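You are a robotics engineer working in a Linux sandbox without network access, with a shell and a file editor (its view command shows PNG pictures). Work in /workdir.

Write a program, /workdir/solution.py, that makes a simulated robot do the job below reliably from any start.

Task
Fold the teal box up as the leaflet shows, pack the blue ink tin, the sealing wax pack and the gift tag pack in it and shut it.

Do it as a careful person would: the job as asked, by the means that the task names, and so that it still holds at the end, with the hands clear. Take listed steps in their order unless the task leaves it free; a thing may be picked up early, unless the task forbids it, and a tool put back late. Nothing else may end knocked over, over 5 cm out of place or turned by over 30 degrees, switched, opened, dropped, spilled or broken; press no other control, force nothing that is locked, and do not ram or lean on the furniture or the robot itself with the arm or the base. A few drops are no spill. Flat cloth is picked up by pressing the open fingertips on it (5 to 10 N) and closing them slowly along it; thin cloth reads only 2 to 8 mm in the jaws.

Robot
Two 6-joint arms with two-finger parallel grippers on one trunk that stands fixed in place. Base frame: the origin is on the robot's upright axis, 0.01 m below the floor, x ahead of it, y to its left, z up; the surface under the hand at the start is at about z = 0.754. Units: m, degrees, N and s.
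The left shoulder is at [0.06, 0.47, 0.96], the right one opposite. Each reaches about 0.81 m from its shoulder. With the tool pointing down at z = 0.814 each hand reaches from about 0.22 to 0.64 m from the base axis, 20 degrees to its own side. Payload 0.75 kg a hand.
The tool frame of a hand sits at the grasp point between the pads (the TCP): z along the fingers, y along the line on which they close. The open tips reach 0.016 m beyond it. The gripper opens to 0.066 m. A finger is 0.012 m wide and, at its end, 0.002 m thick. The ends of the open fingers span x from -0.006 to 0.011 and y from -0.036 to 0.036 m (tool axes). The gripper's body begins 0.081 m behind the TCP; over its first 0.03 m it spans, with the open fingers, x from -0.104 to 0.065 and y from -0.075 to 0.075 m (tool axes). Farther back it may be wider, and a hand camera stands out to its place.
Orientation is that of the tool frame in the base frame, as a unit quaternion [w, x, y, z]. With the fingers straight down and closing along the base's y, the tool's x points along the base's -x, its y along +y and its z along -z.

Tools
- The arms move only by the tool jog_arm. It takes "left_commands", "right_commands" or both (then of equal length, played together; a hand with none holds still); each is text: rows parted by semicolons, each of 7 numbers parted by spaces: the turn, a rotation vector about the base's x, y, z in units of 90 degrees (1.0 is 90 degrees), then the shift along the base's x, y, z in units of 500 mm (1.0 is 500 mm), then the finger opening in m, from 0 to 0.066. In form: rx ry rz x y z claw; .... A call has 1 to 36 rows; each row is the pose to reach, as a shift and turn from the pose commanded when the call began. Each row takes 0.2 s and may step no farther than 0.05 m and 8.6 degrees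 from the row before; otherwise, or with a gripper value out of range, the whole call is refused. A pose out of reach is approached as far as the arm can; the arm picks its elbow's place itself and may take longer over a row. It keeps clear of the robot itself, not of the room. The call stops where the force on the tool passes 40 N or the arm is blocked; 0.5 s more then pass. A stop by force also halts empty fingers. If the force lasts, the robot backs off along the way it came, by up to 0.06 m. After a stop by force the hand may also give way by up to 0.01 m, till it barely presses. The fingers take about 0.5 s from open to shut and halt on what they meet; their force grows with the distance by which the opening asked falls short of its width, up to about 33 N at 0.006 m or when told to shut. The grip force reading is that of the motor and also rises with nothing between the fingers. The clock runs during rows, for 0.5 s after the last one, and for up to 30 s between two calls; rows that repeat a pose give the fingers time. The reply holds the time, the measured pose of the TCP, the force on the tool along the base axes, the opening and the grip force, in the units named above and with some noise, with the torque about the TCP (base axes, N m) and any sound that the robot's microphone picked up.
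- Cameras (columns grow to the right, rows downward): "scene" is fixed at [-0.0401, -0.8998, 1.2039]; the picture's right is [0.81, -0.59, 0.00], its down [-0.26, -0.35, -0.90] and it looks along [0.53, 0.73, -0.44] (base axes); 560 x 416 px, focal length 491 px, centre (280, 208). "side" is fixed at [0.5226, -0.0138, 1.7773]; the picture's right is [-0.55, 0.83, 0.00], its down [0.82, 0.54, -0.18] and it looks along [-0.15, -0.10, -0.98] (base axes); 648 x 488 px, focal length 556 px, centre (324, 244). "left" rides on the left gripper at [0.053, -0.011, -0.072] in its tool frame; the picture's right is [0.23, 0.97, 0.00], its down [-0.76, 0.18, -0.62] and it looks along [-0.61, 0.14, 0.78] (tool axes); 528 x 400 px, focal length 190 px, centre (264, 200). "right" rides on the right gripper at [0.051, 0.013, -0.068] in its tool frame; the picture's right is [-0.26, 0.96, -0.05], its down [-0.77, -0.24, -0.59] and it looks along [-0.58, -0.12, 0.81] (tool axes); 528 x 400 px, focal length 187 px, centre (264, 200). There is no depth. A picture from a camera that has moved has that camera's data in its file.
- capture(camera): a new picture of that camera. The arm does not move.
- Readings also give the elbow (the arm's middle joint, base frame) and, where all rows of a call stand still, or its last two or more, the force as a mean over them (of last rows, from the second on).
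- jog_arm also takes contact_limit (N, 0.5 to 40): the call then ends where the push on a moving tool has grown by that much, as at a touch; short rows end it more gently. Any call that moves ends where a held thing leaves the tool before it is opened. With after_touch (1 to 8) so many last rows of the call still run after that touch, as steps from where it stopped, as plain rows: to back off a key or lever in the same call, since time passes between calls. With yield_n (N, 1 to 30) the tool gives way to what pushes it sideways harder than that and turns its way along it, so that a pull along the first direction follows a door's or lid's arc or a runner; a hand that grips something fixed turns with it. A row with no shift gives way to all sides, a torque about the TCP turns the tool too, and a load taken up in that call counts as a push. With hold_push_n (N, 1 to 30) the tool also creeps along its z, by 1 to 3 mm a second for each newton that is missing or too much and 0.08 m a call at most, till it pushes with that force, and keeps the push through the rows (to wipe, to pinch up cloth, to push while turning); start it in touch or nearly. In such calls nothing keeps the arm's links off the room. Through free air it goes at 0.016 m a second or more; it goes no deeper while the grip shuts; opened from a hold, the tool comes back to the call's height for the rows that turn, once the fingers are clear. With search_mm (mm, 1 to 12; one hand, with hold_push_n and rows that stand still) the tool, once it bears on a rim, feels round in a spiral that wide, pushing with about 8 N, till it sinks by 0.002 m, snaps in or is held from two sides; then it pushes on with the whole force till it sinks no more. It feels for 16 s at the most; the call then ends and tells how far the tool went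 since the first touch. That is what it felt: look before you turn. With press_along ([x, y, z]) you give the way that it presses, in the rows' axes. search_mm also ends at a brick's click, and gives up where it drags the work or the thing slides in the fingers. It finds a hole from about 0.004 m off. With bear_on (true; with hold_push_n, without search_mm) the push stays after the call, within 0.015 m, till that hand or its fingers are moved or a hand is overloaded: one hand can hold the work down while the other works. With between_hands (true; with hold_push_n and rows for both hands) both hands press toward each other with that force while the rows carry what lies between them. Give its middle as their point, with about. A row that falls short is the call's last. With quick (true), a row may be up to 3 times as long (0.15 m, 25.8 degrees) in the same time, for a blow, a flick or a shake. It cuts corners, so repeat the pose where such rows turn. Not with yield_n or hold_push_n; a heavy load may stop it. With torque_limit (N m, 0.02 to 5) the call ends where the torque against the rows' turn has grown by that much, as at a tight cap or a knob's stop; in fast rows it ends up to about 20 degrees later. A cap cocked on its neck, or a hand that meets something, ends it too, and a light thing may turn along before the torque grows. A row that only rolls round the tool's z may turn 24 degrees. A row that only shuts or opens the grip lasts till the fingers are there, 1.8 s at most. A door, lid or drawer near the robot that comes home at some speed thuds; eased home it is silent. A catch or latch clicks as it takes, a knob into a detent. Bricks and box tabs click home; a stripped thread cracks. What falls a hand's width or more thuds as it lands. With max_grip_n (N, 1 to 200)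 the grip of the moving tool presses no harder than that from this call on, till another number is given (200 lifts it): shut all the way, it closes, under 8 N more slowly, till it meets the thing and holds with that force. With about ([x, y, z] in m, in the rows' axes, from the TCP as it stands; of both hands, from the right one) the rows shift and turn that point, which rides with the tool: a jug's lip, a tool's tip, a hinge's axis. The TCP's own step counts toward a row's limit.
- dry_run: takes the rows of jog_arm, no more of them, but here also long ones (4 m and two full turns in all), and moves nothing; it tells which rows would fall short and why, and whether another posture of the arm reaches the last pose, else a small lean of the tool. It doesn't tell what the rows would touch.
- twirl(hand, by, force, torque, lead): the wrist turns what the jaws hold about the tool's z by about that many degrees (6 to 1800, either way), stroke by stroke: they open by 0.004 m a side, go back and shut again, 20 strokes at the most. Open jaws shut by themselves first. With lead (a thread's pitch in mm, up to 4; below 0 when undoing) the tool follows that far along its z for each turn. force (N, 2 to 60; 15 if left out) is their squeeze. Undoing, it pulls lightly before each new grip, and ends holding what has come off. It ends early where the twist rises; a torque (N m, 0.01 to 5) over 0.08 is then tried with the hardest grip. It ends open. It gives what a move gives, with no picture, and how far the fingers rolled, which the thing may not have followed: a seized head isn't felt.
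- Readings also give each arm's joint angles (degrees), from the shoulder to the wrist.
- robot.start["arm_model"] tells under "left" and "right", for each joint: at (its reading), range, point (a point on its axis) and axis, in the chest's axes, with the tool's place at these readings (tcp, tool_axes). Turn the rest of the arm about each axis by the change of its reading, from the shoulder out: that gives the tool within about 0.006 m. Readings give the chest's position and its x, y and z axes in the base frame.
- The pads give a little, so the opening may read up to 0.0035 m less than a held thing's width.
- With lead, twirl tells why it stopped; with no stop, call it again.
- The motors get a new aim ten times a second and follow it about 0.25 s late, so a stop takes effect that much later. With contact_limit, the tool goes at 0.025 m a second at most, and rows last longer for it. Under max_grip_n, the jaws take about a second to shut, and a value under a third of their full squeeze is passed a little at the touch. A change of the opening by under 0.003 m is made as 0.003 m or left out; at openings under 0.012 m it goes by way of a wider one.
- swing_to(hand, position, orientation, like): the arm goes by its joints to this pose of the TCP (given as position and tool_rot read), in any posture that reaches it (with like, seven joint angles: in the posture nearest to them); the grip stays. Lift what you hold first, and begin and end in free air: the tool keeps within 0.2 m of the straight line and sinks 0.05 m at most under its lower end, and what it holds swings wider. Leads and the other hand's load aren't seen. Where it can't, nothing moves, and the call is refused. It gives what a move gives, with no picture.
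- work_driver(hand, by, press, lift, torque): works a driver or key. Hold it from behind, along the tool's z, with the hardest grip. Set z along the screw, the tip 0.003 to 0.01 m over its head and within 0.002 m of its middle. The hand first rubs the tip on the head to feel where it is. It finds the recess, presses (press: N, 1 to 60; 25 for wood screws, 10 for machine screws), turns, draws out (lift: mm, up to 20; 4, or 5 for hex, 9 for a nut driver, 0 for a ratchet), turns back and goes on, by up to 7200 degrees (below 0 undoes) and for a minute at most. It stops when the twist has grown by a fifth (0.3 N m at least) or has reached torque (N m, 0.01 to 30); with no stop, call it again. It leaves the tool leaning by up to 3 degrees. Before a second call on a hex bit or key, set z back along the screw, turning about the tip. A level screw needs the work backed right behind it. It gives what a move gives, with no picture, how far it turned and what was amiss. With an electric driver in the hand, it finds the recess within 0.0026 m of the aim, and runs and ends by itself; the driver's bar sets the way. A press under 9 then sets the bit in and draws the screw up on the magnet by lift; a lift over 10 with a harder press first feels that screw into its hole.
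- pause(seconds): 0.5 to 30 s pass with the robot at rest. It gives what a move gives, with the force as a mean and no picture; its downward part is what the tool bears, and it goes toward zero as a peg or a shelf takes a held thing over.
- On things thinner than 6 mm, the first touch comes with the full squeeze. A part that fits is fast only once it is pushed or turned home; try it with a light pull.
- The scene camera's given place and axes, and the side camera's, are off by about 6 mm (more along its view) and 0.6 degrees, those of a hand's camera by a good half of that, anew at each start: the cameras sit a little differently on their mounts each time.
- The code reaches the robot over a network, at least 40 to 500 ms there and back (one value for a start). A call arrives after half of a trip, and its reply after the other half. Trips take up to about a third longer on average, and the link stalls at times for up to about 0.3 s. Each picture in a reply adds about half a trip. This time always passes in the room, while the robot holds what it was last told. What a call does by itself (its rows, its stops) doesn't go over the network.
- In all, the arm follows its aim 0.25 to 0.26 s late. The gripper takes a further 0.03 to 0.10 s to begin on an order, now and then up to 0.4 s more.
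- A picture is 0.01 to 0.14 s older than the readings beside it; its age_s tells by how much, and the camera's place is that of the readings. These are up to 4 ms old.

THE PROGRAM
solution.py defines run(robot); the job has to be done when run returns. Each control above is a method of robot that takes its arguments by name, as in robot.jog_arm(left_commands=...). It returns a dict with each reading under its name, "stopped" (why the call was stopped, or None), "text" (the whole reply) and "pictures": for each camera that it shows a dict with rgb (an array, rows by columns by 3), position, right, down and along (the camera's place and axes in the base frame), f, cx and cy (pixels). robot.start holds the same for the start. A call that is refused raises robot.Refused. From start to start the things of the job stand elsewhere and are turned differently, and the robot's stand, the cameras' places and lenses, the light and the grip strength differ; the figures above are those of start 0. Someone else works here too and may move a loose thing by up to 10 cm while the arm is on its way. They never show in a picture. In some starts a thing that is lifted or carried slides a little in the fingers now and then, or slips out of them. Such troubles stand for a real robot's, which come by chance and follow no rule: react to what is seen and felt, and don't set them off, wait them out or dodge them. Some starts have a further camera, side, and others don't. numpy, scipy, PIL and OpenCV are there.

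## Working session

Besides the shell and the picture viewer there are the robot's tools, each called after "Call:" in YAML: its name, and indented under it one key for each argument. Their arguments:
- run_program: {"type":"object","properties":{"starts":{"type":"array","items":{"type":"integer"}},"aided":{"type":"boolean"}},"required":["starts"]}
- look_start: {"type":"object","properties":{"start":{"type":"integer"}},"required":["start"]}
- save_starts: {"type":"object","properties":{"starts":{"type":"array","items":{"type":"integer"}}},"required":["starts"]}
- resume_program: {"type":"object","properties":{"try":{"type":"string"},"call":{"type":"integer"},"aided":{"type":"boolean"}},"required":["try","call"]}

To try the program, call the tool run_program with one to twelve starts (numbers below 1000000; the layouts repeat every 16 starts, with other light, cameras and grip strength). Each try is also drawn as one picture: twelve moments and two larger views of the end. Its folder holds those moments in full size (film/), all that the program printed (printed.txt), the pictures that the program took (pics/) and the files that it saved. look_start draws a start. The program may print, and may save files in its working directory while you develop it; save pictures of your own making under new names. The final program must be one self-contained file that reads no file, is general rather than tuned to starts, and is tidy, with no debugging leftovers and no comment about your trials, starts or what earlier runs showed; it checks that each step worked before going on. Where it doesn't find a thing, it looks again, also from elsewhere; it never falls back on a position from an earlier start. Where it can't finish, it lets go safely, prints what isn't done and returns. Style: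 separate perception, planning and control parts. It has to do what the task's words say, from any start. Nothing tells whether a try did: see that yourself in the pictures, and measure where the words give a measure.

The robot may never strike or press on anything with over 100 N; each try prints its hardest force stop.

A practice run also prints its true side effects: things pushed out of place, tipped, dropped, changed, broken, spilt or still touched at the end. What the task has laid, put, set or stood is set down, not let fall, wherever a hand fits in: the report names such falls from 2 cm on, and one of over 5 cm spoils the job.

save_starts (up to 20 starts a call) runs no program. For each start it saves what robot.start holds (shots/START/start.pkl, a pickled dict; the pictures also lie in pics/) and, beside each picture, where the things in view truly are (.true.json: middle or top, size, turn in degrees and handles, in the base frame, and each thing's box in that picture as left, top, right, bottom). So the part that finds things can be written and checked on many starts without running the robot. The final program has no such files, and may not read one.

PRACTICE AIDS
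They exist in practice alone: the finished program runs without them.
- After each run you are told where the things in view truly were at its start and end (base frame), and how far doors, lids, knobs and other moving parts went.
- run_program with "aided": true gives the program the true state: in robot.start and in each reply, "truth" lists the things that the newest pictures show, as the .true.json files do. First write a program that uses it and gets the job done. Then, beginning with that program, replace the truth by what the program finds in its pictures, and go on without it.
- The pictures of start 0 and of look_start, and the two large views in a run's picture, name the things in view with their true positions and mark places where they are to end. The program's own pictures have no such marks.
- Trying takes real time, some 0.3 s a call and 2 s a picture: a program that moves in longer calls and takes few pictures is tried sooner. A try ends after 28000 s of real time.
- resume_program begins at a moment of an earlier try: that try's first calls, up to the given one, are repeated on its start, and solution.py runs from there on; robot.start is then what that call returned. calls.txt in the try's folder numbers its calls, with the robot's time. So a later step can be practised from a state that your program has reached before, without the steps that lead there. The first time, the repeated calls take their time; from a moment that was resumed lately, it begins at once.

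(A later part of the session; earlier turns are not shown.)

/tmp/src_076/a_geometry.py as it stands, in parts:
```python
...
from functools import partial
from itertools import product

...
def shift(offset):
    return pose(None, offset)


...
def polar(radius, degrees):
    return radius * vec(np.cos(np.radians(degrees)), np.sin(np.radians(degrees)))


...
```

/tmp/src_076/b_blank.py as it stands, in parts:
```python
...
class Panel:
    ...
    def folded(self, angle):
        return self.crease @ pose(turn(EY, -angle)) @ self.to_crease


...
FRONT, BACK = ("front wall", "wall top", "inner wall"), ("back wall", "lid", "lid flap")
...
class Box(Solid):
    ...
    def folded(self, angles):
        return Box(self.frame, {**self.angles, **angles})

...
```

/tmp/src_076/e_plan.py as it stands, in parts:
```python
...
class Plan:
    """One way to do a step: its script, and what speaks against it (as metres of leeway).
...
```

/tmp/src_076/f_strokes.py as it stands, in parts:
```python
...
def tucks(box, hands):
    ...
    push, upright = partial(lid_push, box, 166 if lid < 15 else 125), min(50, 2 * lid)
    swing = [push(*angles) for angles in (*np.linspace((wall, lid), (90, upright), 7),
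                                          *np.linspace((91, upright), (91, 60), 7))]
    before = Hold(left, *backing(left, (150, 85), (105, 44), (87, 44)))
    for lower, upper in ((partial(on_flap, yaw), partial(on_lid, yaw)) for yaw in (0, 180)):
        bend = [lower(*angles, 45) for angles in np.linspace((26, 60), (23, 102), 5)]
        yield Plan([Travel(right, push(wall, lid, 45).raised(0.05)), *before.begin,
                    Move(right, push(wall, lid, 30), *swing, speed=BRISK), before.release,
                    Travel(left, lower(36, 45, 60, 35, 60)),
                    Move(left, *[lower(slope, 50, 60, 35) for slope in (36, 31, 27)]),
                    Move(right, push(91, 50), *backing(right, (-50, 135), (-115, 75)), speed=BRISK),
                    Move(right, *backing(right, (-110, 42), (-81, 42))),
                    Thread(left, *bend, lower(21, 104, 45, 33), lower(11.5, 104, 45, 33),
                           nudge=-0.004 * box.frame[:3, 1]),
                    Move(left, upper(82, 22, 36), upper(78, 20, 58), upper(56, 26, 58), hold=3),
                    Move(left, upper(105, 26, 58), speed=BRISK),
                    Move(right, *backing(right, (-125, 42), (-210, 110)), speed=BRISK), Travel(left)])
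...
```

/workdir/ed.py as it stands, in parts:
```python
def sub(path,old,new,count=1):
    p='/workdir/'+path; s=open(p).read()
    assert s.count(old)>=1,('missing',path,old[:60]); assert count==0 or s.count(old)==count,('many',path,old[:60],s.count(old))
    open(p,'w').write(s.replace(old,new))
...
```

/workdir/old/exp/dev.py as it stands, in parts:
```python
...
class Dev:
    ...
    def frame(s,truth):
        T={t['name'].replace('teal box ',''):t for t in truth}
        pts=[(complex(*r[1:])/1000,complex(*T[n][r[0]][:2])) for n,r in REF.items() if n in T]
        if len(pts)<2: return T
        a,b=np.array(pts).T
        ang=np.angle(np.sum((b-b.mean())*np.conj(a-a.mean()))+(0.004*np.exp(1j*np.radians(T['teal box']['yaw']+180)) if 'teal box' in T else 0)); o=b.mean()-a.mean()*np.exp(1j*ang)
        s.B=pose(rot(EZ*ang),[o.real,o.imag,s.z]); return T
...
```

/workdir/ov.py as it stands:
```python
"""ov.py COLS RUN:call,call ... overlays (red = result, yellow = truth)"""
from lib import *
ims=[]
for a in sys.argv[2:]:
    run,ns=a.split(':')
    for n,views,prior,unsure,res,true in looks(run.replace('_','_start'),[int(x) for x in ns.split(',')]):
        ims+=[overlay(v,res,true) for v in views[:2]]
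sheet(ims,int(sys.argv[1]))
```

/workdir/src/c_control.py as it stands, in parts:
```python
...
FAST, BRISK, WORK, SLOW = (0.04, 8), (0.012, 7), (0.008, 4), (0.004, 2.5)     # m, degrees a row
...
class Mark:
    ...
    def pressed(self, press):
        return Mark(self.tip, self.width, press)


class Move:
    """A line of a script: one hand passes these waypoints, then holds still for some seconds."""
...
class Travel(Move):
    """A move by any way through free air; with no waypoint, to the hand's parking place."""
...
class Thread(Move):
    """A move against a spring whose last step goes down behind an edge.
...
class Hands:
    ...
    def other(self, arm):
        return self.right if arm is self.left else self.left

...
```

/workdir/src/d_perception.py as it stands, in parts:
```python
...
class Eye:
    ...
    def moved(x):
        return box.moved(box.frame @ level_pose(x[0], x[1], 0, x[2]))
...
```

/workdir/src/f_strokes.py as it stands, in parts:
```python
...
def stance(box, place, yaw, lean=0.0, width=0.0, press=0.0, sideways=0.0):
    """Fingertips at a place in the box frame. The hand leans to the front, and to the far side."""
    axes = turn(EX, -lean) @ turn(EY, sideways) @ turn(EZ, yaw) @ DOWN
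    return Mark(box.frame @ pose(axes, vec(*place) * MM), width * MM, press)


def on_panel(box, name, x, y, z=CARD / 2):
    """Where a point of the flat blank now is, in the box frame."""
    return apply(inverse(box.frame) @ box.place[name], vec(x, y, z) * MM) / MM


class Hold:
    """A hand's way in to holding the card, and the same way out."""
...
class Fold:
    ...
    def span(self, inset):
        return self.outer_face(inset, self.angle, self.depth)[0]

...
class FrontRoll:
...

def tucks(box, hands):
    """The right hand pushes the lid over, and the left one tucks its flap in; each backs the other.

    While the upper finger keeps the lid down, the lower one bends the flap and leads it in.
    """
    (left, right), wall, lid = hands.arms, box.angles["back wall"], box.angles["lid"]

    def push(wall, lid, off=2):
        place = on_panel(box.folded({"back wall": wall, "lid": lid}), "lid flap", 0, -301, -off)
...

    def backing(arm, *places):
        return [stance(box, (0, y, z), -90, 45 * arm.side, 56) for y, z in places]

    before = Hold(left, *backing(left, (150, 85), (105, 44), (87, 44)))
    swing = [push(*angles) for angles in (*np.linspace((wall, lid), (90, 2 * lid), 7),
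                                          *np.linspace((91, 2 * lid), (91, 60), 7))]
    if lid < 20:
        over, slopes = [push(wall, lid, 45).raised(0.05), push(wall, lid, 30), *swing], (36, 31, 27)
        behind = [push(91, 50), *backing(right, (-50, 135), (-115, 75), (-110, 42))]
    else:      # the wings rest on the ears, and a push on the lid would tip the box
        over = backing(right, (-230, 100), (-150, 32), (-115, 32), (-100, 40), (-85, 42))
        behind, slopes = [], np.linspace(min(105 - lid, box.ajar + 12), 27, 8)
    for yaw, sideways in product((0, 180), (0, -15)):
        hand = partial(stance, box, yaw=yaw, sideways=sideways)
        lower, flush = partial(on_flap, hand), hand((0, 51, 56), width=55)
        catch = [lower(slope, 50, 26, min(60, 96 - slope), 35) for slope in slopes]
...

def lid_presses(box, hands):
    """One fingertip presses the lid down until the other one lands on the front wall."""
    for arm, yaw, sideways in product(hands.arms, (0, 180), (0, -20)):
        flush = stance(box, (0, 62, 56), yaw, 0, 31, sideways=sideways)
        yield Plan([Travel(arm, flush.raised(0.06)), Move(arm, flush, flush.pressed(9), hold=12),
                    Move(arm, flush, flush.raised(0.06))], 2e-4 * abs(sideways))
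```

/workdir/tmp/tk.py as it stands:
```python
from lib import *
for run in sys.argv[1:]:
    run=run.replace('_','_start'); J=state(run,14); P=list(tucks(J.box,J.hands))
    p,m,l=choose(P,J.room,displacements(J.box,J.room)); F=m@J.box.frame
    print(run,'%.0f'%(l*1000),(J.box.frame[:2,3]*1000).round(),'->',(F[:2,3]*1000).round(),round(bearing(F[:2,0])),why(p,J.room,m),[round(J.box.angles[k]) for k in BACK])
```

Call:
resume_program:
  try: "074_start24"
  call: 661
  aided: true

```text
start 24: the program ran to its end; ended at 1946 s after 291 calls; force stops 0; side effects: none; picture: runs/078_start24/film.png
truly, at the start (base frame, m): teal box middle [0.396, -0.152, 0.744], turned -171.0 degrees; blue ink tin middle [0.536, 0.102, 0.756], turned 77.0 degrees; teal box inside top [0.397, -0.153, 0.746], turned -171.0 degrees; sealing wax pack middle [0.481, 0.188, 0.756], turned -142.0 degrees; gift tag pack middle [0.46, 0.256, 0.756], turned 52.0 degrees; teal box front wall middle [0.379, -0.045, 0.744], turned to -0.0 degrees (shut 90.0, open 0.0); teal box right front ear middle [0.26, -0.065, 0.744], turned to -0.0 degrees (shut 90.0, open 0.0); teal box right side middle [0.277, -0.171, 0.744], turned to 0.0 degrees (shut 90.0, open 0.0); teal box wall top middle [0.375, -0.015, 0.744], turned to -0.0 degrees (shut 90.0, open 0.0); teal box inner wall middle [0.37, 0.014, 0.744], turned to -0.0 degrees (shut 90.0, open 0.0); picking tray middle [0.485, 0.175, 0.749], turned 26.0 degrees; teal box back wall middle [0.413, -0.259, 0.744], turned to -0.0 degrees (shut 90.0, open 0.0); teal box right back ear middle [0.294, -0.277, 0.744], turned to 0.0 degrees (shut 90.0, open 0.0); teal box left front ear middle [0.498, -0.026, 0.744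], turned to -0.0 degrees (shut 90.0, open 0.0); teal box left side middle [0.515, -0.133, 0.744], turned to 0.0 degrees (shut 90.0, open 0.0); teal box left back ear middle [0.532, -0.239, 0.744], turned to 0.0 degrees (shut 90.0, open 0.0)
truly, at the end (base frame, m): teal box middle [0.361, -0.007, 0.744], turned -179.0 degrees; blue ink tin middle [0.327, -0.001, 0.755], turned 91.0 degrees; teal box inside top [0.361, -0.009, 0.746], turned -179.0 degrees; sealing wax pack middle [0.368, -0.067, 0.755], turned 178.0 degrees; gift tag pack middle [0.396, -0.005, 0.755], turned 90.0 degrees; teal box lid flap middle [0.363, -0.144, 0.952], turned to 41.5 degrees (shut 90.0, open 0.0); teal box lid middle [0.363, -0.141, 0.858], turned to 32.0 degrees (shut 90.0, open 0.0); teal box right lid wing middle [0.275, -0.122, 0.865], turned to 94.2 degrees (shut 90.0, open 0.0); teal box left lid wing middle [0.45, -0.12, 0.865], turned to 96.0 degrees (shut 90.0, open 0.0); teal box back wall middle [0.362, -0.107, 0.764], turned to 46.6 degrees (shut 90.0, open 0.0); picking tray middle [0.491, 0.181, 0.749], turned 29.0 degrees; teal box wall top middle [0.361, 0.071, 0.797], turned to 90.3 degrees (shut 90.0, open 0.0); teal box right back ear middle [0.297, -0.086, 0.771], turned to 91.0 degrees (shut 90.0, open 0.0); teal box right front ear middle [0.296, 0.07, 0.771], turned to 89.6 degrees (shut 90.0, open 0.0); teal box front wall middle [0.361, 0.074, 0.771], turned to 89.5 degrees (shut 90.0, open 0.0); teal box inner wall middle [0.361, 0.067, 0.771], turned to 89.0 degrees (shut 90.0, open 0.0)
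truly, parts that move: teal box front wall turns from 90 (shut) to 0 (open) degrees: -0 at the start, -0 to 89.5 on the way, 89.5 at the end; teal box right front ear turns from 90 (shut) to 0 (open) degrees: -0 at the start, -0 to 89.6 on the way, 89.6 at the end; teal box right side turns from 90 (shut) to 0 (open) degrees: 0 at the start, 0 to 90.1 on the way, 90 at the end; teal box wall top turns from 90 (shut) to 0 (open) degrees: -0 at the start, -0 to 90.4 on the way, 90.3 at the end; teal box inner wall turns from 90 (shut) to 0 (open) degrees: -0 at the start, -0 to 89 on the way, 89 at the end; teal box back wall turns from 90 (shut) to 0 (open) degrees: -0 at the start, -0 to 90.5 on the way, 46.6 at the end; teal box right back ear turns from 90 (shut) to 0 (open) degrees: 0 at the start, 0 to 91.1 on the way, 91 at the end; teal box left front ear turns from 90 (shut) to 0 (open) degrees: -0 at the start, -0 to 89.6 on the way, 89.6 at the end
shut the lid | 29/47 lid 54/32
  951 met 0.61 moved 1 1 -1 err 3 -0 -0.6 BW 48/47 lid 31/32 LF 41/42

FAILED the lid doesn't stay shut
```

```bash
cd /workdir && W=120 ./seg 078 24 shut | cut -c1-110 | tail -n +12
```

```text
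 692 lid=61 | box 0 -1 0 | l e 1 -1 1 w49 g0 F -8 5 0
 694 LF=49 | box 0 2 0 | r e 2 -2 -2 w56 g0 F -3 -7 2
 702 met 0.73 moved 1 14 0 err 0 1 0.2 BW 50/49 lid 34/36 LF 43/42
 [r0 20 -> 365 -40 -0] [r9 23] 704 glimpse 0.68 moved 2 1 0 err 2 1 -0.1
 706 BW=48 lid=35 | box -2 -1 0 | r e -1 -2 -2 w2 g0 F 1 0 2
 708 | box -11 -19 15 | r e -1 -1 -2 w2 g0 F 0 9 -3
 710 LF=42 | box -11 -19 15 | r e 1 -1 0 w30 g0 F 1 -1 -3
 714 met 0.66 moved 0 2 0 err 3 0 -0.1 BW 47/48 lid 36/35 LF 42/42
 [r0 19] 716 glimpse 0.79 moved -1 1 1 err 1 1 1.3
 719 | box -3 0 0 | l e 0 0 1 w55 g0 F -4 5 3
 721 BW=85 | box -3 1 0 | r e 2 -4 -1 w56 g0 F -4 -5 3
 723 BW=64 | box -3 20 0 | l e 0 0 0 w55 g0 F 4 -4 -4
 726 BW=62 lid=34 | box -3 22 0 | l e -1 0 0 w35 g0 F 0 -1 3
 728 | box -3 22 0 | r e 1 -2 -1 w56 g0 F -4 -4 1
 730 | box -3 22 0 | l e 0 0 0 w48 g0 F -5 8 -1
 732 | box -3 26 0 | r e 1 -2 -1 w56 g0 F -5 -5 2
 742 | box -3 26 0 | l e 0 1 -1 w48 g0 F 3 -6 -1
 745 | box -3 26 0 | l e -4 5 -11 w54 g0 F 1 -1 2
 747 | box -3 26 0 | l e 1 -1 0 w54 g0 F 1 0 -4
 749 BW=47 | box -3 26 0 | r e 1 0 -1 w56 g0 F 6 2 -4
 754 met 0.77 moved -2 26 0 err 1 0 0.0 BW 46/47 lid 36/34 LF 41/42
 [r0 19] 756 glimpse 0.80 moved 1 1 1 err 2 1 1.1
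 759 | box -1 0 0 | l e 0 1 1 w56 g0 F -4 4 2
 761 BW=84 | box -1 1 0 | r e 1 -4 -2 w56 g0 F -4 -7 2
 763 BW=66 | box -1 20 0 | l e 0 0 -1 w56 g0 F 4 -3 -4
 766 BW=63 | box -1 23 0 | l e 0 1 1 w35 g0 F 1 -1 3
 768 | box -1 23 0 | r e 2 -1 -1 w56 g0 F 0 -2 2
 770 | box -1 23 -1 | l e 1 0 0 w50 g0 F -5 7 1
 772 | box -1 26 0 | r e 0 -2 -1 w56 g0 F -5 -6 2
 782 | box -1 26 0 | l e 0 0 1 w50 g0 F 2 -2 1
 785 | box -1 26 0 | l e -4 8 -12 w56 g0 F -3 6 1
 787 | box -1 26 0 | l e 1 0 0 w56 g0 F 2 -1 -4
 789 BW=47 | box -1 26 0 | r e 0 1 1 w56 g0 F 4 2 -4
 794 met 0.61 moved 2 29 -1 err 3 2 -0.7 BW 39/47 lid 43/33 LF 45/42
 [r0 20 -> 365 -40 -0] [l1 25] 797 glimpse 0.93 moved 0 -3 0 err 3 0 -0.6 BW 39/47 lid 43/33
 799 NFE=90 | box -3 -3 1 | l e -1 1 -1 w2 g0 F -1 3 3
 801 | box -1 -60 1 | l e 0 1 -1 w2 g0 F -4 9 1
 803 | box -1 -60 1 | l e 0 0 0 w30 g0 F 1 -1 -4
 808 met 0.63 moved 1 -3 0 err 3 0 -0.4 BW 45/47 lid 35/33 LF 41/42
 [r0 20] 810 glimpse 0.75 moved -2 2 1 err 1 2 1.0
 813 | box -3 0 0 | l e 1 0 0 w56 g0 F -3 5 2
 815 BW=85 lid=32 | box -3 0 0 | r e 3 -4 -2 w55 g0 F -5 -5 2
 817 BW=64 | box -3 20 0 | l e 1 -1 1 w56 g0 F 5 -4 -4
 820 | box -3 21 0 | l e -1 0 0 w35 g0 F 1 -2 2
 822 | box -3 21 0 | r e 1 -2 -1 w55 g0 F -5 -5 2
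 824 | box -3 21 0 | l e 1 0 1 w50 g0 F -5 9 -0
 826 | box -3 25 0 | r e 1 -2 -1 w55 g0 F -4 -5 3
 836 | box -3 25 0 | l e 0 0 0 w50 g0 F 5 -7 -3
 839 | box -3 26 0 | l e -3 5 -10 w53 g0 F 0 1 1
 841 | box -3 26 0 | l e 1 -1 0 w53 g0 F 1 -2 -4
 843 | box -3 26 0 | r e 0 0 1 w55 g0 F 6 2 -5
 848 met 0.65 moved 0 26 0 err 3 0 -0.4 BW 46/47 lid 35/33 LF 42/42
 [r0 15] 850 glimpse 0.80 moved 0 1 1 err 3 1 0.8
 853 BW=47 | box -3 0 0 | l e 0 0 1 w55 g0 F -3 4 2
 855 BW=85 | box -3 0 0 | r e 1 -4 -2 w56 g0 F -4 -5 2
 857 BW=64 | box -3 21 0 | l e 0 0 -1 w55 g0 F 5 -4 -4
 860 | box -3 22 0 | l e 0 1 0 w35 g0 F 0 -1 3
 862 | box -3 22 0 | r e 0 -2 -1 w56 g0 F -4 -4 2
 864 | box -3 22 0 | l e 0 -1 0 w50 g0 F -5 7 0
 866 | box -3 26 0 | r e 1 -2 -1 w56 g0 F -5 -5 2
 876 | box -3 26 0 | l e 0 1 2 w50 g0 F 2 -3 1
 879 | box -3 26 0 | l e -4 7 -10 w54 g0 F -1 3 1
 881 | box -3 26 0 | l e 1 0 1 w54 g0 F 1 -1 -4
 883 | box -3 26 0 | r e 0 0 1 w56 g0 F 5 2 -4
 888 met 0.68 moved 1 26 0 err 3 0 -0.1 BW 32/47 lid 52/32 LF 38/42
 [r0 20 -> 365 -40 -0] [r9 23] 890 glimpse 0.64 moved -1 1 0 err 2 1 -0.7 BW 32/47 lid 52/32
 892 BW=47 | box -3 0 0 | r e -1 -3 -2 w2 g0 F 1 0 1
 894 | box -4 -45 1 | r e -1 0 -1 w2 g0 F 3 10 -3
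 896 | box -4 -45 1 | r e 1 -1 1 w30 g0 F 0 0 -4
 900 met 0.63 moved 0 6 1 err 3 2 -0.3 BW 34/46 lid 47/32 LF 41/42
 [r0 19] 902 glimpse 0.73 moved -9 14 1 err -6 16 1.0 BW 34/46 lid 47/32
 906 met 0.65 moved -1 -1 0 err 2 0 -0.0 BW 45/46 lid 34/32 LF 41/42
 [r0 19] 910 | box -3 0 0 | l e 0 0 1 w55 g0 F -4 4 3
 912 BW=86 | box -3 0 0 | r e 1 -4 -1 w56 g0 F -5 -5 1
 914 BW=64 | box -3 21 0 | l e -1 0 0 w55 g0 F 5 -3 -4
 917 BW=62 | box -3 23 0 | l e 1 0 1 w35 g0 F 0 -1 3
 919 | box -3 23 0 | r e 0 -1 -1 w56 g0 F -6 -4 2
 921 | box -3 23 0 | l e 0 0 -1 w48 g0 F -5 7 0
 923 | box -3 27 0 | r e 0 -2 0 w56 g0 F -5 -6 2
 933 | box -3 27 0 | l e -1 1 0 w48 g0 F 6 -7 -3
 936 | box -3 27 0 | l e -4 6 -11 w54 g0 F -3 6 1
 938 | box -3 28 0 | l e 1 0 0 w54 g0 F 0 -1 -4
 940 BW=47 | box -3 28 0 | r e 0 0 1 w56 g0 F 5 2 -4
 945 met 0.71 moved -1 28 0 err 3 -1 0.3 BW 29/47 lid 54/32 LF 40/42
 [r0 15] 947 glimpse 0.70 moved -10 22 1 err -8 21 1.0 BW 29/47 lid 54/32
 951 met 0.61 moved 1 1 -1 err 3 0 -0.6 BW 48/47 lid 31/32 LF 41/42

FAILED the lid doesn't stay shut
```

```bash
cd /workdir && ./py - <<'E'
from ed import *
span('src/f_strokes.py','def tucks(box','def lid_presses','''def backing(box, arm, *places):
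    """Both fingertips side by side, pointing at the wall on this arm's side of the box."""
    return [stance(box, (0, y, z), -90, 45 * arm.side, 56) for y, z in places]


def lid_swings(box, right):
    """Ways for the right hand to push the lid over, each with its way on to behind the back wall.

    A lid with a crease is pushed low down, or it would fall on the ears before the wall stands.
    """
    def on_flap(wall, lid, off=2):
        place = on_panel(box.folded({"back wall": wall, "lid": lid}), "lid flap", 0, -301, -off)
        return stance(box, place, -90, 0.3 * max(wall + lid - 90, 0) - 50, 56)

    def on_lid(yaw, wall, lid, off=0):
        place = on_panel(box.folded({"back wall": wall, "lid": lid}), "lid", 0, -185, -off)
        return stance(box, place - (0, *polar(30, 42)), yaw, -42, 60)

    wall, lid = box.angles["back wall"], box.angles["lid"]
    swing = [*np.linspace((wall, lid), (90, lid), 7), *np.linspace((91, lid), (91, 60), 7)]
    for push in [on_flap] if lid < 20 else [partial(on_lid, yaw) for yaw in (0, 180)]:
        over = [push(wall, lid, 45).raised(0.05), push(wall, lid, 30), *starmap(push, swing)]
        around = [push(91, 50), *backing(box, right, (-50, 135), (-115, 75), (-110, 42), (-83, 42))]
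        yield over, around if push is on_flap else over[-1:]


def tucks(box, hands):
    """The right hand pushes the lid over, and the left one tucks its flap in; each backs the other.

    While the upper finger keeps the lid down, the lower one bends the flap and leads it in.
    """
    def on_flap(hand, slope, bend, radius, lean, width=50, away=0):
        """The lower fingertip at that radius from the flap's crease; slope is the lid's."""
        raised = box.folded(dict(zip(BACK, (90, 90 - slope, bend))))
        lower = on_panel(raised, "lid flap", 0, -288.2 - radius, 0)[1:] + (away, 0)
        return hand((0, *(lower - polar(width / 2, -lean))), lean=lean, width=width)

    (left, right), back = hands.arms, -box.frame[:3, 1]
    before = Hold(left, *backing(box, left, (150, 85), (105, 44), (87, 44)))
    for (over, behind), yaw, sideways in product(lid_swings(box, right), (0, 180), (0, -15)):
        hand = partial(stance, box, yaw=yaw, sideways=sideways)
        lower, flush = partial(on_flap, hand), hand((0, 51, 56), width=55)
        bend = starmap(lower, np.linspace((27, 58, 30, 7), (23, 104, 30, 17), 6))
        clear = behind[-1].moved(shift(0.04 * back))
        yield Plan([Travel(right, over[0]), *before.begin, Move(right, *over[1:], speed=BRISK),
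                    before.release, Travel(left, lower(37, 45, 26, 60, 35, away=60)),
                    Move(left, *[lower(slope, 50, 26, 60, 35) for slope in (37, 31, 27)]),
                    Move(right, *behind[:-1], speed=BRISK), Move(right, behind[-1]),
                    Move(left, lower(27, 50, 26, 10), lower(27, 50, 26, 4, away=10)),
                    Thread(left, *bend, lower(21, 104, 29, 18), lower(11.5, 102, 26, 23),
                           nudge=0.004 * back),
                    Move(left, flush, flush.pressed(6), hold=3),
                    Move(left, flush, flush.raised(0.05), speed=BRISK),
                    Move(right, clear, clear.raised(0.07), speed=BRISK), Travel(left)],
                   -6e-4 * sideways)


''')
E
grep -n "import" src/a_geometry.py; sed -i 's/from itertools import product/from itertools import product, starmap/' src/a_geometry.py; ./py tmp/tk.py 076_32 076_39 076_40 074_26 073_4; sed 's/P=list/J.box=J.box.folded({"back wall":47,"lid":40}); P=list/' tmp/tk.py > tmp/tkr.py;  ./py tmp/tkr.py 076_32 076_35 076_39 076_40 076_43 076_44 074_26 073_4; ./mk b
```

```text
1:import re
2:from contextlib import suppress
3:from functools import partial
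4:from itertools import product
6:import cv2
7:import numpy as np
8:from scipy.spatial.distance import cdist
9:from scipy.spatial.transform import Rotation
076_start32 8 [372. -98.] -> [355. -40.] -5 37 l move 12 reach (hands 8) [42, 2, 25]
076_start39 4 [385. -81.] -> [385. -81.] -5 21 l move 12 reach (hands 4) [42, 0, 42]
076_start40 5 [389. -43.] -> [375. -40.] -15 19 l move 12 reach (hands 5) [41, 1, 43]
074_start26 5 [ 318. -120.] -> [ 330. -120.] -10 12 r move 0 sh (hands 5) [39, 2, 25]
073_start4 8 [476. -23.] -> [420. -20.] 15 25 l move 12 reach (hands 8) [43, 1, 25]
076_start32 23 [372. -98.] -> [355. -40.] -5 37 l move 12 reach (hands 23) [47, 40, 25]
076_start35 20 [349. -38.] -> [349. -38.] 16 20 l move 2 wrist (hands 23) [47, 40, 25]
076_start39 13 [385. -81.] -> [385. -81.] -5 21 l move 12 reach (hands 23) [47, 40, 42]
076_start40 19 [389. -43.] -> [375. -40.] -15 19 l move 12 reach (hands 23) [47, 40, 43]
076_start43 21 [282. -96.] -> [282. -96.] -5 21 r move 3 trunk (hands 23) [47, 40, 44]
076_start44 23 [429.  19.] -> [429.  19.] 4 43 l move 12 reach (hands 23) [47, 40, 25]
074_start26 9 [ 318. -120.] -> [ 318. -120.] -11 18 l move 12 reach (hands 23) [47, 40, 25]
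073_start4 23 [476. -23.] -> [420. -20.] 15 25 l move 12 reach (hands 23) [47, 40, 25]
```

```bash
cd /workdir && ./py - <<'E'
from ed import *
sub('src/f_strokes.py','Move(right, *behind[:-1], speed=BRISK), Move(right, behind[-1]),','Move(right, *behind, speed=BRISK),')
sub('src/f_strokes.py','lower(37, 45,','lower(36, 45,')
sub('src/f_strokes.py','(37, 31, 27)','(36, 31, 27)')
E
./mk b
```

```text
(no output)
```

Call:
resume_program:
  try: "074_start24"
  call: 661
  aided: true

```text
start 24: the program ran to its end; ended at 2067 s after 370 calls; force stops 0; side effects: pz tray was pushed out of place; picture: runs/079_start24/film.png
truly, at the start (base frame, m): teal box middle [0.396, -0.152, 0.744], turned -171.0 degrees; blue ink tin middle [0.536, 0.102, 0.756], turned 77.0 degrees; teal box inside top [0.397, -0.153, 0.746], turned -171.0 degrees; sealing wax pack middle [0.481, 0.188, 0.756], turned -142.0 degrees; gift tag pack middle [0.46, 0.256, 0.756], turned 52.0 degrees; teal box front wall middle [0.379, -0.045, 0.744], turned to -0.0 degrees (shut 90.0, open 0.0); teal box right front ear middle [0.26, -0.065, 0.744], turned to -0.0 degrees (shut 90.0, open 0.0); teal box right side middle [0.277, -0.171, 0.744], turned to 0.0 degrees (shut 90.0, open 0.0); teal box wall top middle [0.375, -0.015, 0.744], turned to -0.0 degrees (shut 90.0, open 0.0); teal box inner wall middle [0.37, 0.014, 0.744], turned to -0.0 degrees (shut 90.0, open 0.0); picking tray middle [0.485, 0.175, 0.749], turned 26.0 degrees; teal box back wall middle [0.413, -0.259, 0.744], turned to -0.0 degrees (shut 90.0, open 0.0); teal box right back ear middle [0.294, -0.277, 0.744], turned to 0.0 degrees (shut 90.0, open 0.0); teal box left front ear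 middle [0.498, -0.026, 0.744], turned to -0.0 degrees (shut 90.0, open 0.0); teal box left side middle [0.515, -0.133, 0.744], turned to 0.0 degrees (shut 90.0, open 0.0); teal box left back ear middle [0.532, -0.239, 0.744], turned to 0.0 degrees (shut 90.0, open 0.0)
truly, at the end (base frame, m): teal box middle [0.377, 0.101, 0.744], turned -180.0 degrees; blue ink tin middle [0.346, 0.095, 0.755], turned 92.0 degrees; teal box inside top [0.377, 0.099, 0.746], turned -180.0 degrees; sealing wax pack middle [0.39, 0.048, 0.755], turned -177.0 degrees; gift tag pack middle [0.424, 0.105, 0.755], turned 90.0 degrees; teal box wall top middle [0.377, 0.179, 0.797], turned to 89.2 degrees (shut 90.0, open 0.0); teal box right front ear middle [0.312, 0.179, 0.771], turned to 89.6 degrees (shut 90.0, open 0.0); teal box inner wall middle [0.377, 0.175, 0.771], turned to 90.0 degrees (shut 90.0, open 0.0); teal box lid flap middle [0.377, -0.067, 0.911], turned to 87.2 degrees (shut 90.0, open 0.0); teal box right side middle [0.283, 0.1, 0.771], turned to 89.3 degrees (shut 90.0, open 0.0); picking tray middle [0.526, 0.228, 0.749], turned 42.0 degrees; teal box lid middle [0.377, -0.059, 0.83], turned to 52.8 degrees (shut 90.0, open 0.0); teal box right lid wing middle [0.287, -0.042, 0.841], turned to 89.0 degrees (shut 90.0, open 0.0); teal box left side middle [0.471, 0.101, 0.771], turned to 90.2 degrees (shut 90.0, open 0.0); teal box left lid wing middle [0.465, -0.041, 0.841], turned to 93.7 degrees (shut 90.0, open 0.0); lotion bottle middle [0.685, 0.329, 0.829], turned -127.0 degrees
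truly, parts that move: teal box front wall turns from 90 (shut) to 0 (open) degrees: -0 at the start, -0 to 90.5 on the way, 89.5 at the end; teal box right front ear turns from 90 (shut) to 0 (open) degrees: -0 at the start, -0 to 90.9 on the way, 89.6 at the end; teal box right side turns from 90 (shut) to 0 (open) degrees: 0 at the start, 0 to 90.1 on the way, 89.3 at the end; teal box wall top turns from 90 (shut) to 0 (open) degrees: -0 at the start, -0 to 90.4 on the way, 89.2 at the end; teal box inner wall turns from 90 (shut) to 0 (open) degrees: -0 at the start, -0 to 90 on the way, 90 at the end; teal box back wall turns from 90 (shut) to 0 (open) degrees: -0 at the start, -0 to 90.5 on the way, 16.1 at the end; teal box right back ear turns from 90 (shut) to 0 (open) degrees: 0 at the start, 0 to 108.3 on the way, 91.7 at the end; teal box left front ear turns from 90 (shut) to 0 (open) degrees: -0 at the start, -0 to 89.6 on the way, 89.6 at the end
shut the lid | 3 LF 47/87
  1030 met 0.62 moved 13 108 -1 err -1 -5 -0.1 BW 22/16 lid 50/53 LF 36/87

FAILED the lid doesn't stay shut
```

```bash
cd /workdir && W=120 ./seg 079 24 shut | cut -c1-110 | tail -n +11 | head -50
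```

```text
 690 | box 1 0 0 | r e 0 -2 -1 w56 g0 F -3 -6 2
 692 lid=61 | box 1 1 0 | l e 0 -1 1 w49 g0 F -8 7 0
 700 met 0.80 moved 1 11 0 err 0 0 0.1 BW 49/49 lid 35/36 LF 42/42
 [r0 19 -> 375 -40 -15] [r9 24] 702 glimpse 0.69 moved 2 1 -1 err 2 1 -0.4
 704 BW=48 lid=35 LF=42 | box -2 0 0 | r e -1 -2 -1 w2 g0 F 1 0 4
 706 | box 0 -11 1 | r e -2 1 -1 w2 g0 F -1 11 -4
 708 | box 0 -11 1 | r e 0 0 0 w30 g0 F -1 0 -3
 712 met 0.63 moved -1 6 1 err 2 1 0.0 BW 46/48 lid 38/35 LF 42/42
 [r0 22] 714 glimpse 0.89 moved -1 2 0 err 1 3 0.1
 717 | box -2 -1 0 | l e 0 0 0 w55 g0 F -6 3 3
 719 BW=90 lid=58 | box -2 -1 0 | r e 1 0 1 w59 g0 F -3 -7 6
 721 | box -2 -1 0 | l e 0 1 0 w55 g0 F 7 -2 -4
 724 lid=65 | box -2 -1 0 | l e 0 -1 -1 w34 g0 F 1 -1 3
 726 | box -2 -1 0 | r e 0 1 0 w59 g0 F -3 -4 3
 728 LF=44 lid=62 | box -2 -1 0 | l e 0 -1 1 w50 g0 F -8 7 -0
 738 LF=74 BW=89 lid=78 | box -3 0 0 | l e 8 10 4 w50 g0 F 3 1 5
 741 LF=8 lid=90 | box -2 0 0 | l e 4 3 2 w56 g0 F -5 4 13
 743 LF=25 BW=88 lid=72 | box -2 1 0 | l e 1 0 0 w56 g0 F 1 -1 -3
 745 | box -2 1 0 | r e 0 -2 0 w59 g0 F -1 -1 -4
 750 met 0.75 moved -1 2 0 err 1 1 0.1 BW 53/52 lid 53/54 LF 20/26
 [r0 15] 752 glimpse 0.90 moved -1 -1 -1 err 0 0 -0.5
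 755 lid=54 BW=52 | box -1 -1 0 | l e 0 0 0 w55 g0 F -6 2 3
 757 BW=87 lid=63 NBE=89 | box -2 0 0 | r e 2 -2 1 w60 g0 F -2 -7 4
 759 | box -2 0 0 | l e 0 1 -1 w55 g0 F 6 -3 -4
 762 LF=27 lid=70 | box -2 0 0 | l e 0 0 1 w35 g0 F 1 -1 2
 764 | box -2 0 0 | r e 2 -1 0 w60 g0 F -2 -6 3
 766 | box -2 1 0 | l e 0 0 0 w50 g0 F -8 7 -0
 776 LF=18 lid=90 | box -2 0 0 | l e 2 1 3 w50 g0 F 7 -4 2
 779 BW=90 LF=2 | box -2 2 0 | l e -2 -5 3 w55 g0 F -3 1 11
 781 LF=18 BW=86 lid=75 | box -2 2 0 | l e -3 -3 0 w56 g0 F 0 0 -4
 783 | box -2 2 0 | r e -1 0 1 w60 g0 F 0 0 -5
 788 met 0.76 moved -2 3 0 err 0 1 0.4 BW 53/52 lid 54/54 LF 19/19
 [r0 12] 790 glimpse 0.92 moved -1 -1 -1 err -1 0 -0.5
 793 lid=54 BW=52 | box 0 -1 0 | l e 0 -1 1 w55 g0 F -6 3 3
 795 BW=84 lid=66 nwing=93 | box 4 2 1 | r e 1 -1 1 w59 g0 F -2 -6 5
 797 | box 4 2 1 | l e 0 1 0 w55 g0 F 5 -1 -4
 800 LF=28 | box 5 2 0 | l e 2 2 0 w35 g0 F 1 0 2
 802 | box 5 2 0 | r e 3 -1 1 w59 g0 F -1 -5 4
 804 LF=7 lid=68 | box 6 3 0 | l e 4 2 1 w49 g0 F -6 6 1
 830 met 0.76 moved 18 3 -4 err 1 2 0.3 BW 52/52 lid 57/56 LF 44/21
 [r0 12] 832 glimpse 0.86 moved -1 -1 -1 err 0 2 -0.4 LF 44/21
 835 lid=56 LF=21 fwing=94 BW=52 | box -1 -2 0 | l e 0 -1 0 w55 g0 F -6 3 4
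 837 BW=84 lid=65 nwing=91 | box 2 2 1 | r e 2 0 1 w60 g0 F -2 -6 4
 839 | box 2 2 1 | l e 0 1 0 w55 g0 F 7 -2 -4
 842 LF=27 | box 2 3 1 | l e 0 1 0 w34 g0 F 0 -1 2
 844 | box 2 3 1 | r e 2 0 1 w60 g0 F -2 -6 4
 846 LF=5 lid=67 | box 3 3 0 | l e 2 0 3 w49 g0 F -9 6 0
 872 met 0.77 moved 14 3 -2 err 1 2 0.3 BW 53/52 lid 56/56 LF 46/20
 [r0 19 -> 375 -40 -15] [l3 25] 875 glimpse 0.21 moved 4 1 3 err 5 3 3.1 LF 46/20
 880 met 0.80 moved 1 0 0 err 1 2 0.4 BW 52/52 lid 56/56 LF 47/20
```

```bash
cd /workdir && ./py tk4.py 079_24:725-740 079_24:763-778 | cut -c1-100; W=120 ./seg 079 24 shut | cut -c1-110 | tail -n 22
```

```text
079_24:725-740
   725 90/65/42 t 0  lower [ 79. 115.] r21 off1 upper 14 off22 w34 F[1. 0. 3.] | right y [-81, -35] 
   727 90/62/44 t 0  lower [ 90. 116.] r37 off-0 upper -17 off2 w50 F[-7.  7. -0.] | right y [-81, -
   729 90/64/46 t 0  lower [ 94. 110.] r39 off-0 upper -16 off-0 w50 F[ 9. -7. -2.] | right y [-81, 
   730 90/66/47 t 0  lower [ 95. 104.] r39 off-0 upper -17 off-0 w51 F[ 8. -5.  0.] | right y [-81, 
   731 90/67/50 t 0  lower [93. 99.] r38 off-0 upper -19 off-0 w51 F[ 8. -6.  0.] | right y [-81, -3
   732 90/68/57 t 0  lower [90. 94.] r36 off0 upper -23 off-0 w51 F[10. -6. -0.] | right y [-81, -35
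   733 90/68/64 t 0  lower [87. 90.] r34 off-0 upper -26 off-0 w51 F[ 9. -5. -1.] | right y [-81, -3
   734 90/68/77 t 0  lower [80. 87.] r33 off0 upper -32 off0 w51 F[ 7. -1.  1.] | right y [-81, -36]
   735 90/70/77 t 0  lower [80. 83.] r31 off0 upper -32 off0 w50 F[ 8. -3. -0.] | right y [-81, -36]
   736 90/70/77 t 0  lower [80. 82.] r31 off0 upper -32 off-0 w49 F[ 9. -3. -1.] | right y [-81, -36
   737 89/78/74 t 0  lower [83. 63.] r30 off0 upper -32 off-0 w50 F[3. 1. 5.] | right y [-82, -36] F
   739 88/90/9 t 0  lower [83. 58.] r13 off-1 upper -44 off-1 w56 F[-5.  5. 12.] | right y [-82, -36
   740 88/90/8 t 0  lower [26. 58.] r-44 off-7 upper 13 off-3 w56 F[-5.  4. 13.] | right y [-82, -36
079_24:763-778
   763 87/71/27 t 0  lower [ 80. 115.] r24 off1 upper 17 off26 w35 F[ 2. -1.  3.] | right y [-84, -3
   765 86/70/28 t 0  lower [ 90. 115.] r36 off-1 upper -14 off7 w50 F[-8.  7. -0.] | right y [-84, -
   767 86/72/32 t 0  lower [ 83. 110.] r28 off-1 upper -21 off10 w50 F[ 9. -7. -1.] | right y [-84, 
   768 86/74/32 t 0  lower [ 81. 103.] r23 off-1 upper -26 off12 w50 F[ 9. -6. -1.] | right y [-84, 
   769 86/76/33 t 0  lower [78. 98.] r19 off-1 upper -30 off14 w50 F[ 8. -7.  0.] | right y [-84, -3
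   770 86/78/33 t 0  lower [75. 94.] r13 off-0 upper -34 off17 w50 F[ 8. -5. -1.] | right y [-84, -3
   771 86/80/33 t 0  lower [71. 88.] r7 off-1 upper -40 off20 w50 F[ 7. -5. -2.] | right y [-84, -38
   772 87/82/33 t 0  lower [68. 85.] r2 off-0 upper -44 off23 w50 F[ 8. -5. -1.] | right y [-83, -37
   773 87/84/33 t 0  lower [67. 81.] r-0 off-1 upper -46 off23 w50 F[ 9. -6.  0.] | right y [-83, -3
   774 87/84/33 t 0  lower [67. 81.] r-0 off-1 upper -46 off23 w50 F[10. -7. -1.] | right y [-83, -3
   775 87/90/18 t 0  lower [69. 62.] r-0 off-1 upper -47 off21 w50 F[ 7. -4.  2.] | right y [-83, -3
   777 89/89/2 t 0  lower [73. 59.] r2 off-1 upper -55 off1 w55 F[-3.  1. 12.] | right y [-85, -39] 
   778 90/89/2 t 0  lower [73. 59.] r2 off-1 upper -55 off1 w55 F[-3.  1. 11.] | right y [-85, -39] 
 969 met 0.53 moved -3 80 0 err -2 -22 0.4 BW 41/18 lid 32/53 LF 48/74
 973 met 0.51 moved -3 79 0 err -2 -23 0.4 BW 42/18 lid 32/53 LF 52/74
 [r0 20 -> 365 -40 -0] [l1 25] 976 glimpse 0.89 moved 4 1 -1 err 2 -22 -0.3 BW 42/18 lid 32/53 LF 52/74
 978 | box -2 23 0 | l e 0 -1 -1 w2 g0 F 3 -3 7
 980 BW=16 | box -15 -62 15 | l e 1 1 -1 w2 g0 F -6 9 1
 982 | box -15 -62 15 | l e 1 0 0 w30 g0 F 1 0 -4
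 987 met 0.73 moved 0 28 1 err 1 0 0.0 BW 17/16 lid 53/52 LF 73/74
 [r0 19] 989 glimpse 0.88 moved 0 1 0 err 1 1 0.2
 992 | box -1 0 0 | l e -1 1 0 w55 g0 F -3 3 4
 994 lid=71 NFE=91 BW=46 FBE=103 NBE=108 | box 29 25 4 | r e 36 -29 14 w60 g0 F -7 -28 20
 996 lid=73 BW=42 NFE=90 FBE=95 NBE=98 | box 13 62 -2 | l e 0 1 0 w55 g0 F 4 -3 -4
 999 NBE=96 | box 13 62 -2 | l e 0 0 0 w35 g0 F -1 -1 2
 1001 | box 13 62 -2 | r e 7 1 5 w61 g0 F -1 -3 3
 1003 lid=66 BW=29 NBE=92 FBE=90 | box 13 87 -1 | l e 0 0 1 w48 g0 F -5 7 -0
 1013 lid=71 BW=26 LF=85 | box 13 90 0 | l e 0 0 2 w48 g0 F 4 -5 -1
 1016 BW=14 LF=150 | box 13 105 -1 | l e -1 8 -10 w54 g0 F -2 6 5
 1018 lid=62 LF=87 BW=16 | box 14 113 -1 | l e 1 1 0 w54 g0 F 1 0 -4
 1020 lid=53 | box 14 113 -1 | r e -1 -1 -1 w61 g0 F -1 0 -4
 1026 met 0.40 moved 17 71 -1 err 3 -42 0.2 BW 47/16 lid 31/53 LF 47/87
 1030 met 0.62 moved 13 108 -1 err -1 -5 -0.1 BW 22/16 lid 50/53 LF 36/87

FAILED the lid doesn't stay shut
```

```bash
cd /workdir && for r in runs/076_start*; do echo -n "${r#runs/076_start}: "; awk '/^== /{s=$0; sub(/:.*/,"",s)} /limit at|blocked|out of reach|REFUSED/{ if (s !~ /shut/) printf "%s@%s r%s; ", substr(s,4), $2, $6}' $r/log.txt; echo; done; ./strokes 076 | cut -c1-250
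```

```text
32: 
33: start the front wall@301 r18; start the front wall@318 r19; start the front wall@344 r19; start the front wall@361 r18; 
35: 
37: 
39: fold the sides up@94 r12; 
40: 
42: fold the sides up@132 r11; fold the lid's flap@574 r10; fold the back wall up@640 r5; 
43: 
44: 
46: fold the lid's wings@467 r5; 
47: fold the sides up@128 r10; 
start32  |FS r10: 10 23 34 55 83 88 |NS r11: 12 25 32 48 60 83 |fwing r8: 7 18 26 r6: 54 59 r8: 94 |nwing r7: 17 27 36 55 84 95 |LF r6: 16 26 37 48
start33  |FS r14: 8 23 r10: 37 59 87 |NS r11: 6 21 31 40 r13: 60 r11: 85
start35  |NS r10: 13 29 r12: 48 r10: 61 r12: 86 |FS r14: 12 26 r10: 38 59 84 87 |fwing r8: 7 19 28 r6: 54 59 90 |nwing r7: 19 29 40 60 93 |LF r6: 12 24 32 44
start37  |FS l1: 8 21 38 59 86 |NS r11: 8 24 r17: 32 r11: 55 61 86 |fwing r8: 8 17 25 r6: 51 60 96 |nwing r7: 16 29 35 55 93 |LF r6: 9 23 35 50
start39  |FS r14: 11 r10: 25 35 57 57 80 88 |NS r11: 10 24 32 50 62 r13: 83 r11: 90 |fwing r6: 10 18 25 47 62 96 |nwing r7: 14 28 38 57 94 |LF r6: 12 25 36 47
start40  |FS r10: 10 23 38 59 79 88 |NS r11: 9 23 33 54 60 86 |fwing r8: 9 15 r6: 25 50 62 r8: 95 |nwing r7: 14 28 51 60 93 |LF r6: 1 16 26 35 49
start42  |FS r10: 10 23 38 60 86 |NS r11: 12 16 29 36 55 84 |fwing r6: 10 19 26 50 62 96 |nwing r7: 17 27 35 57 93 |LF r6: 15 24 24 31 31
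start43  |FS r10: 9 22 40 59 59 74 74 74 74 84 |NS r19: 18 30 r11: 35 r19: 56 62 r11: 83 86 |fwing r6: 4 14 25 41 60 r8: 94 |nwing r7: 17 27 34 57 87 96 |LF r6: 12 24 34 49
start44  |NS r10: 14 r12: 27 r10: 36 58 85 |FS r10: 12 25 44 61 87 |fwing r6: 14 24 51 66 97 |nwing r7: 18 30 r9: 54 r7: 67 96 |LF r6: 18 27 34 41
start46  |NS r11: 8 23 32 55 65 83 84 |FS r10: 8 22 34 57 83 |fwing r8: 9 16 26 r6: 54 60 94 |nwing r7: 15 26 35 57 95 |LF r6: 7 22 34 46
start47  |FS r10: 8 21 34 57 81 86 |NS r15: 8 r11: 23 33 50 62 81 83 86 |fwing r6: 5 10 16 25 r8: 52 r6: 60 93 |nwing r11: 10 r7: 24 34 56 92 |LF r6: 12 25 34 46
```

```bash
cd /workdir && W=130 ./seg 076 43 'sides' | sed -n 8,34p | cut -c1-120; ./py ov.py 4 076_43:818,822
```

```text
 [r10 24] 87 glimpse 0.70 moved 0 0 0 err -2 1 0.0
 94 met 0.48 moved 1 0 2 err 7 2 0.5 FS 69/59
 98 met 0.73 moved -8 -1 1 err -1 1 0.1 FS 61/59
 [r10 22] 100 glimpse 0.83 moved 0 0 0 err -1 1 0.2
 ! 102 stopped in row 13 (right hand): the held thing left the tool
 110 met 0.47 moved -12 -1 1 err 9 1 0.5 FS 85/74
 114 met 0.45 moved -15 -1 1 err 5 1 0.9 FS 83/74
 128 met 0.51 moved -23 -1 1 err -2 1 0.2 FS 77/74
 132 met 0.68 moved 1 0 0 err -1 1 -0.0 FS 76/74
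 [r10 25 -> 325 -220 0] [r18 25] 134 glimpse 0.75 moved 1 1 0 err -1 2 -0.1
 141 met 0.80 moved 6 2 0 err -2 2 0.1
 [r10 25] 143 glimpse 0.81 moved 0 0 0 err -2 2 0.3
 ! 145 stopped in row 13 (right hand): the held thing left the tool
 153 met 0.74 moved -11 -2 1 err -2 1 0.2 FS 85/84
 [r19 -2 -> 360 -220 -15] [r12 25] 155 glimpse 0.88 moved -1 0 0 err -2 1 0.3
 162 met 0.81 moved 0 0 1 err -3 1 0.0
 [r19 -4] 164 glimpse 0.70 moved 0 0 0 err -3 1 0.4
 173 met 0.76 moved 3 2 0 err -3 1 0.1 NS 14/18
 [r19 -0] 175 glimpse 0.71 moved 0 1 0 err -3 2 0.1
 184 met 0.76 moved 9 0 0 err -3 0 0.1 NS 26/30
 [r11 -0] 186 glimpse 0.67 moved 0 1 0 err -3 2 -0.1
 193 met 0.74 moved 16 1 -1 err -2 1 0.1 NS 33/35
 [r15 2 -> 360 -220 -15] [r12 4] 196 glimpse 0.87 moved 0 1 0 err -2 1 0.3
 203 met 0.80 moved 4 1 0 err -3 1 0.3
 [r19 9] 205 glimpse 0.76 moved 0 0 0 err -3 1 0.4
 212 met 0.72 moved 10 0 -1 err -2 1 0.2 NS 54/56
 [r19 9 -> 360 -220 -10] [r12 18] 214 glimpse 0.89 moved 0 0 0 err -2 1 0.3
```

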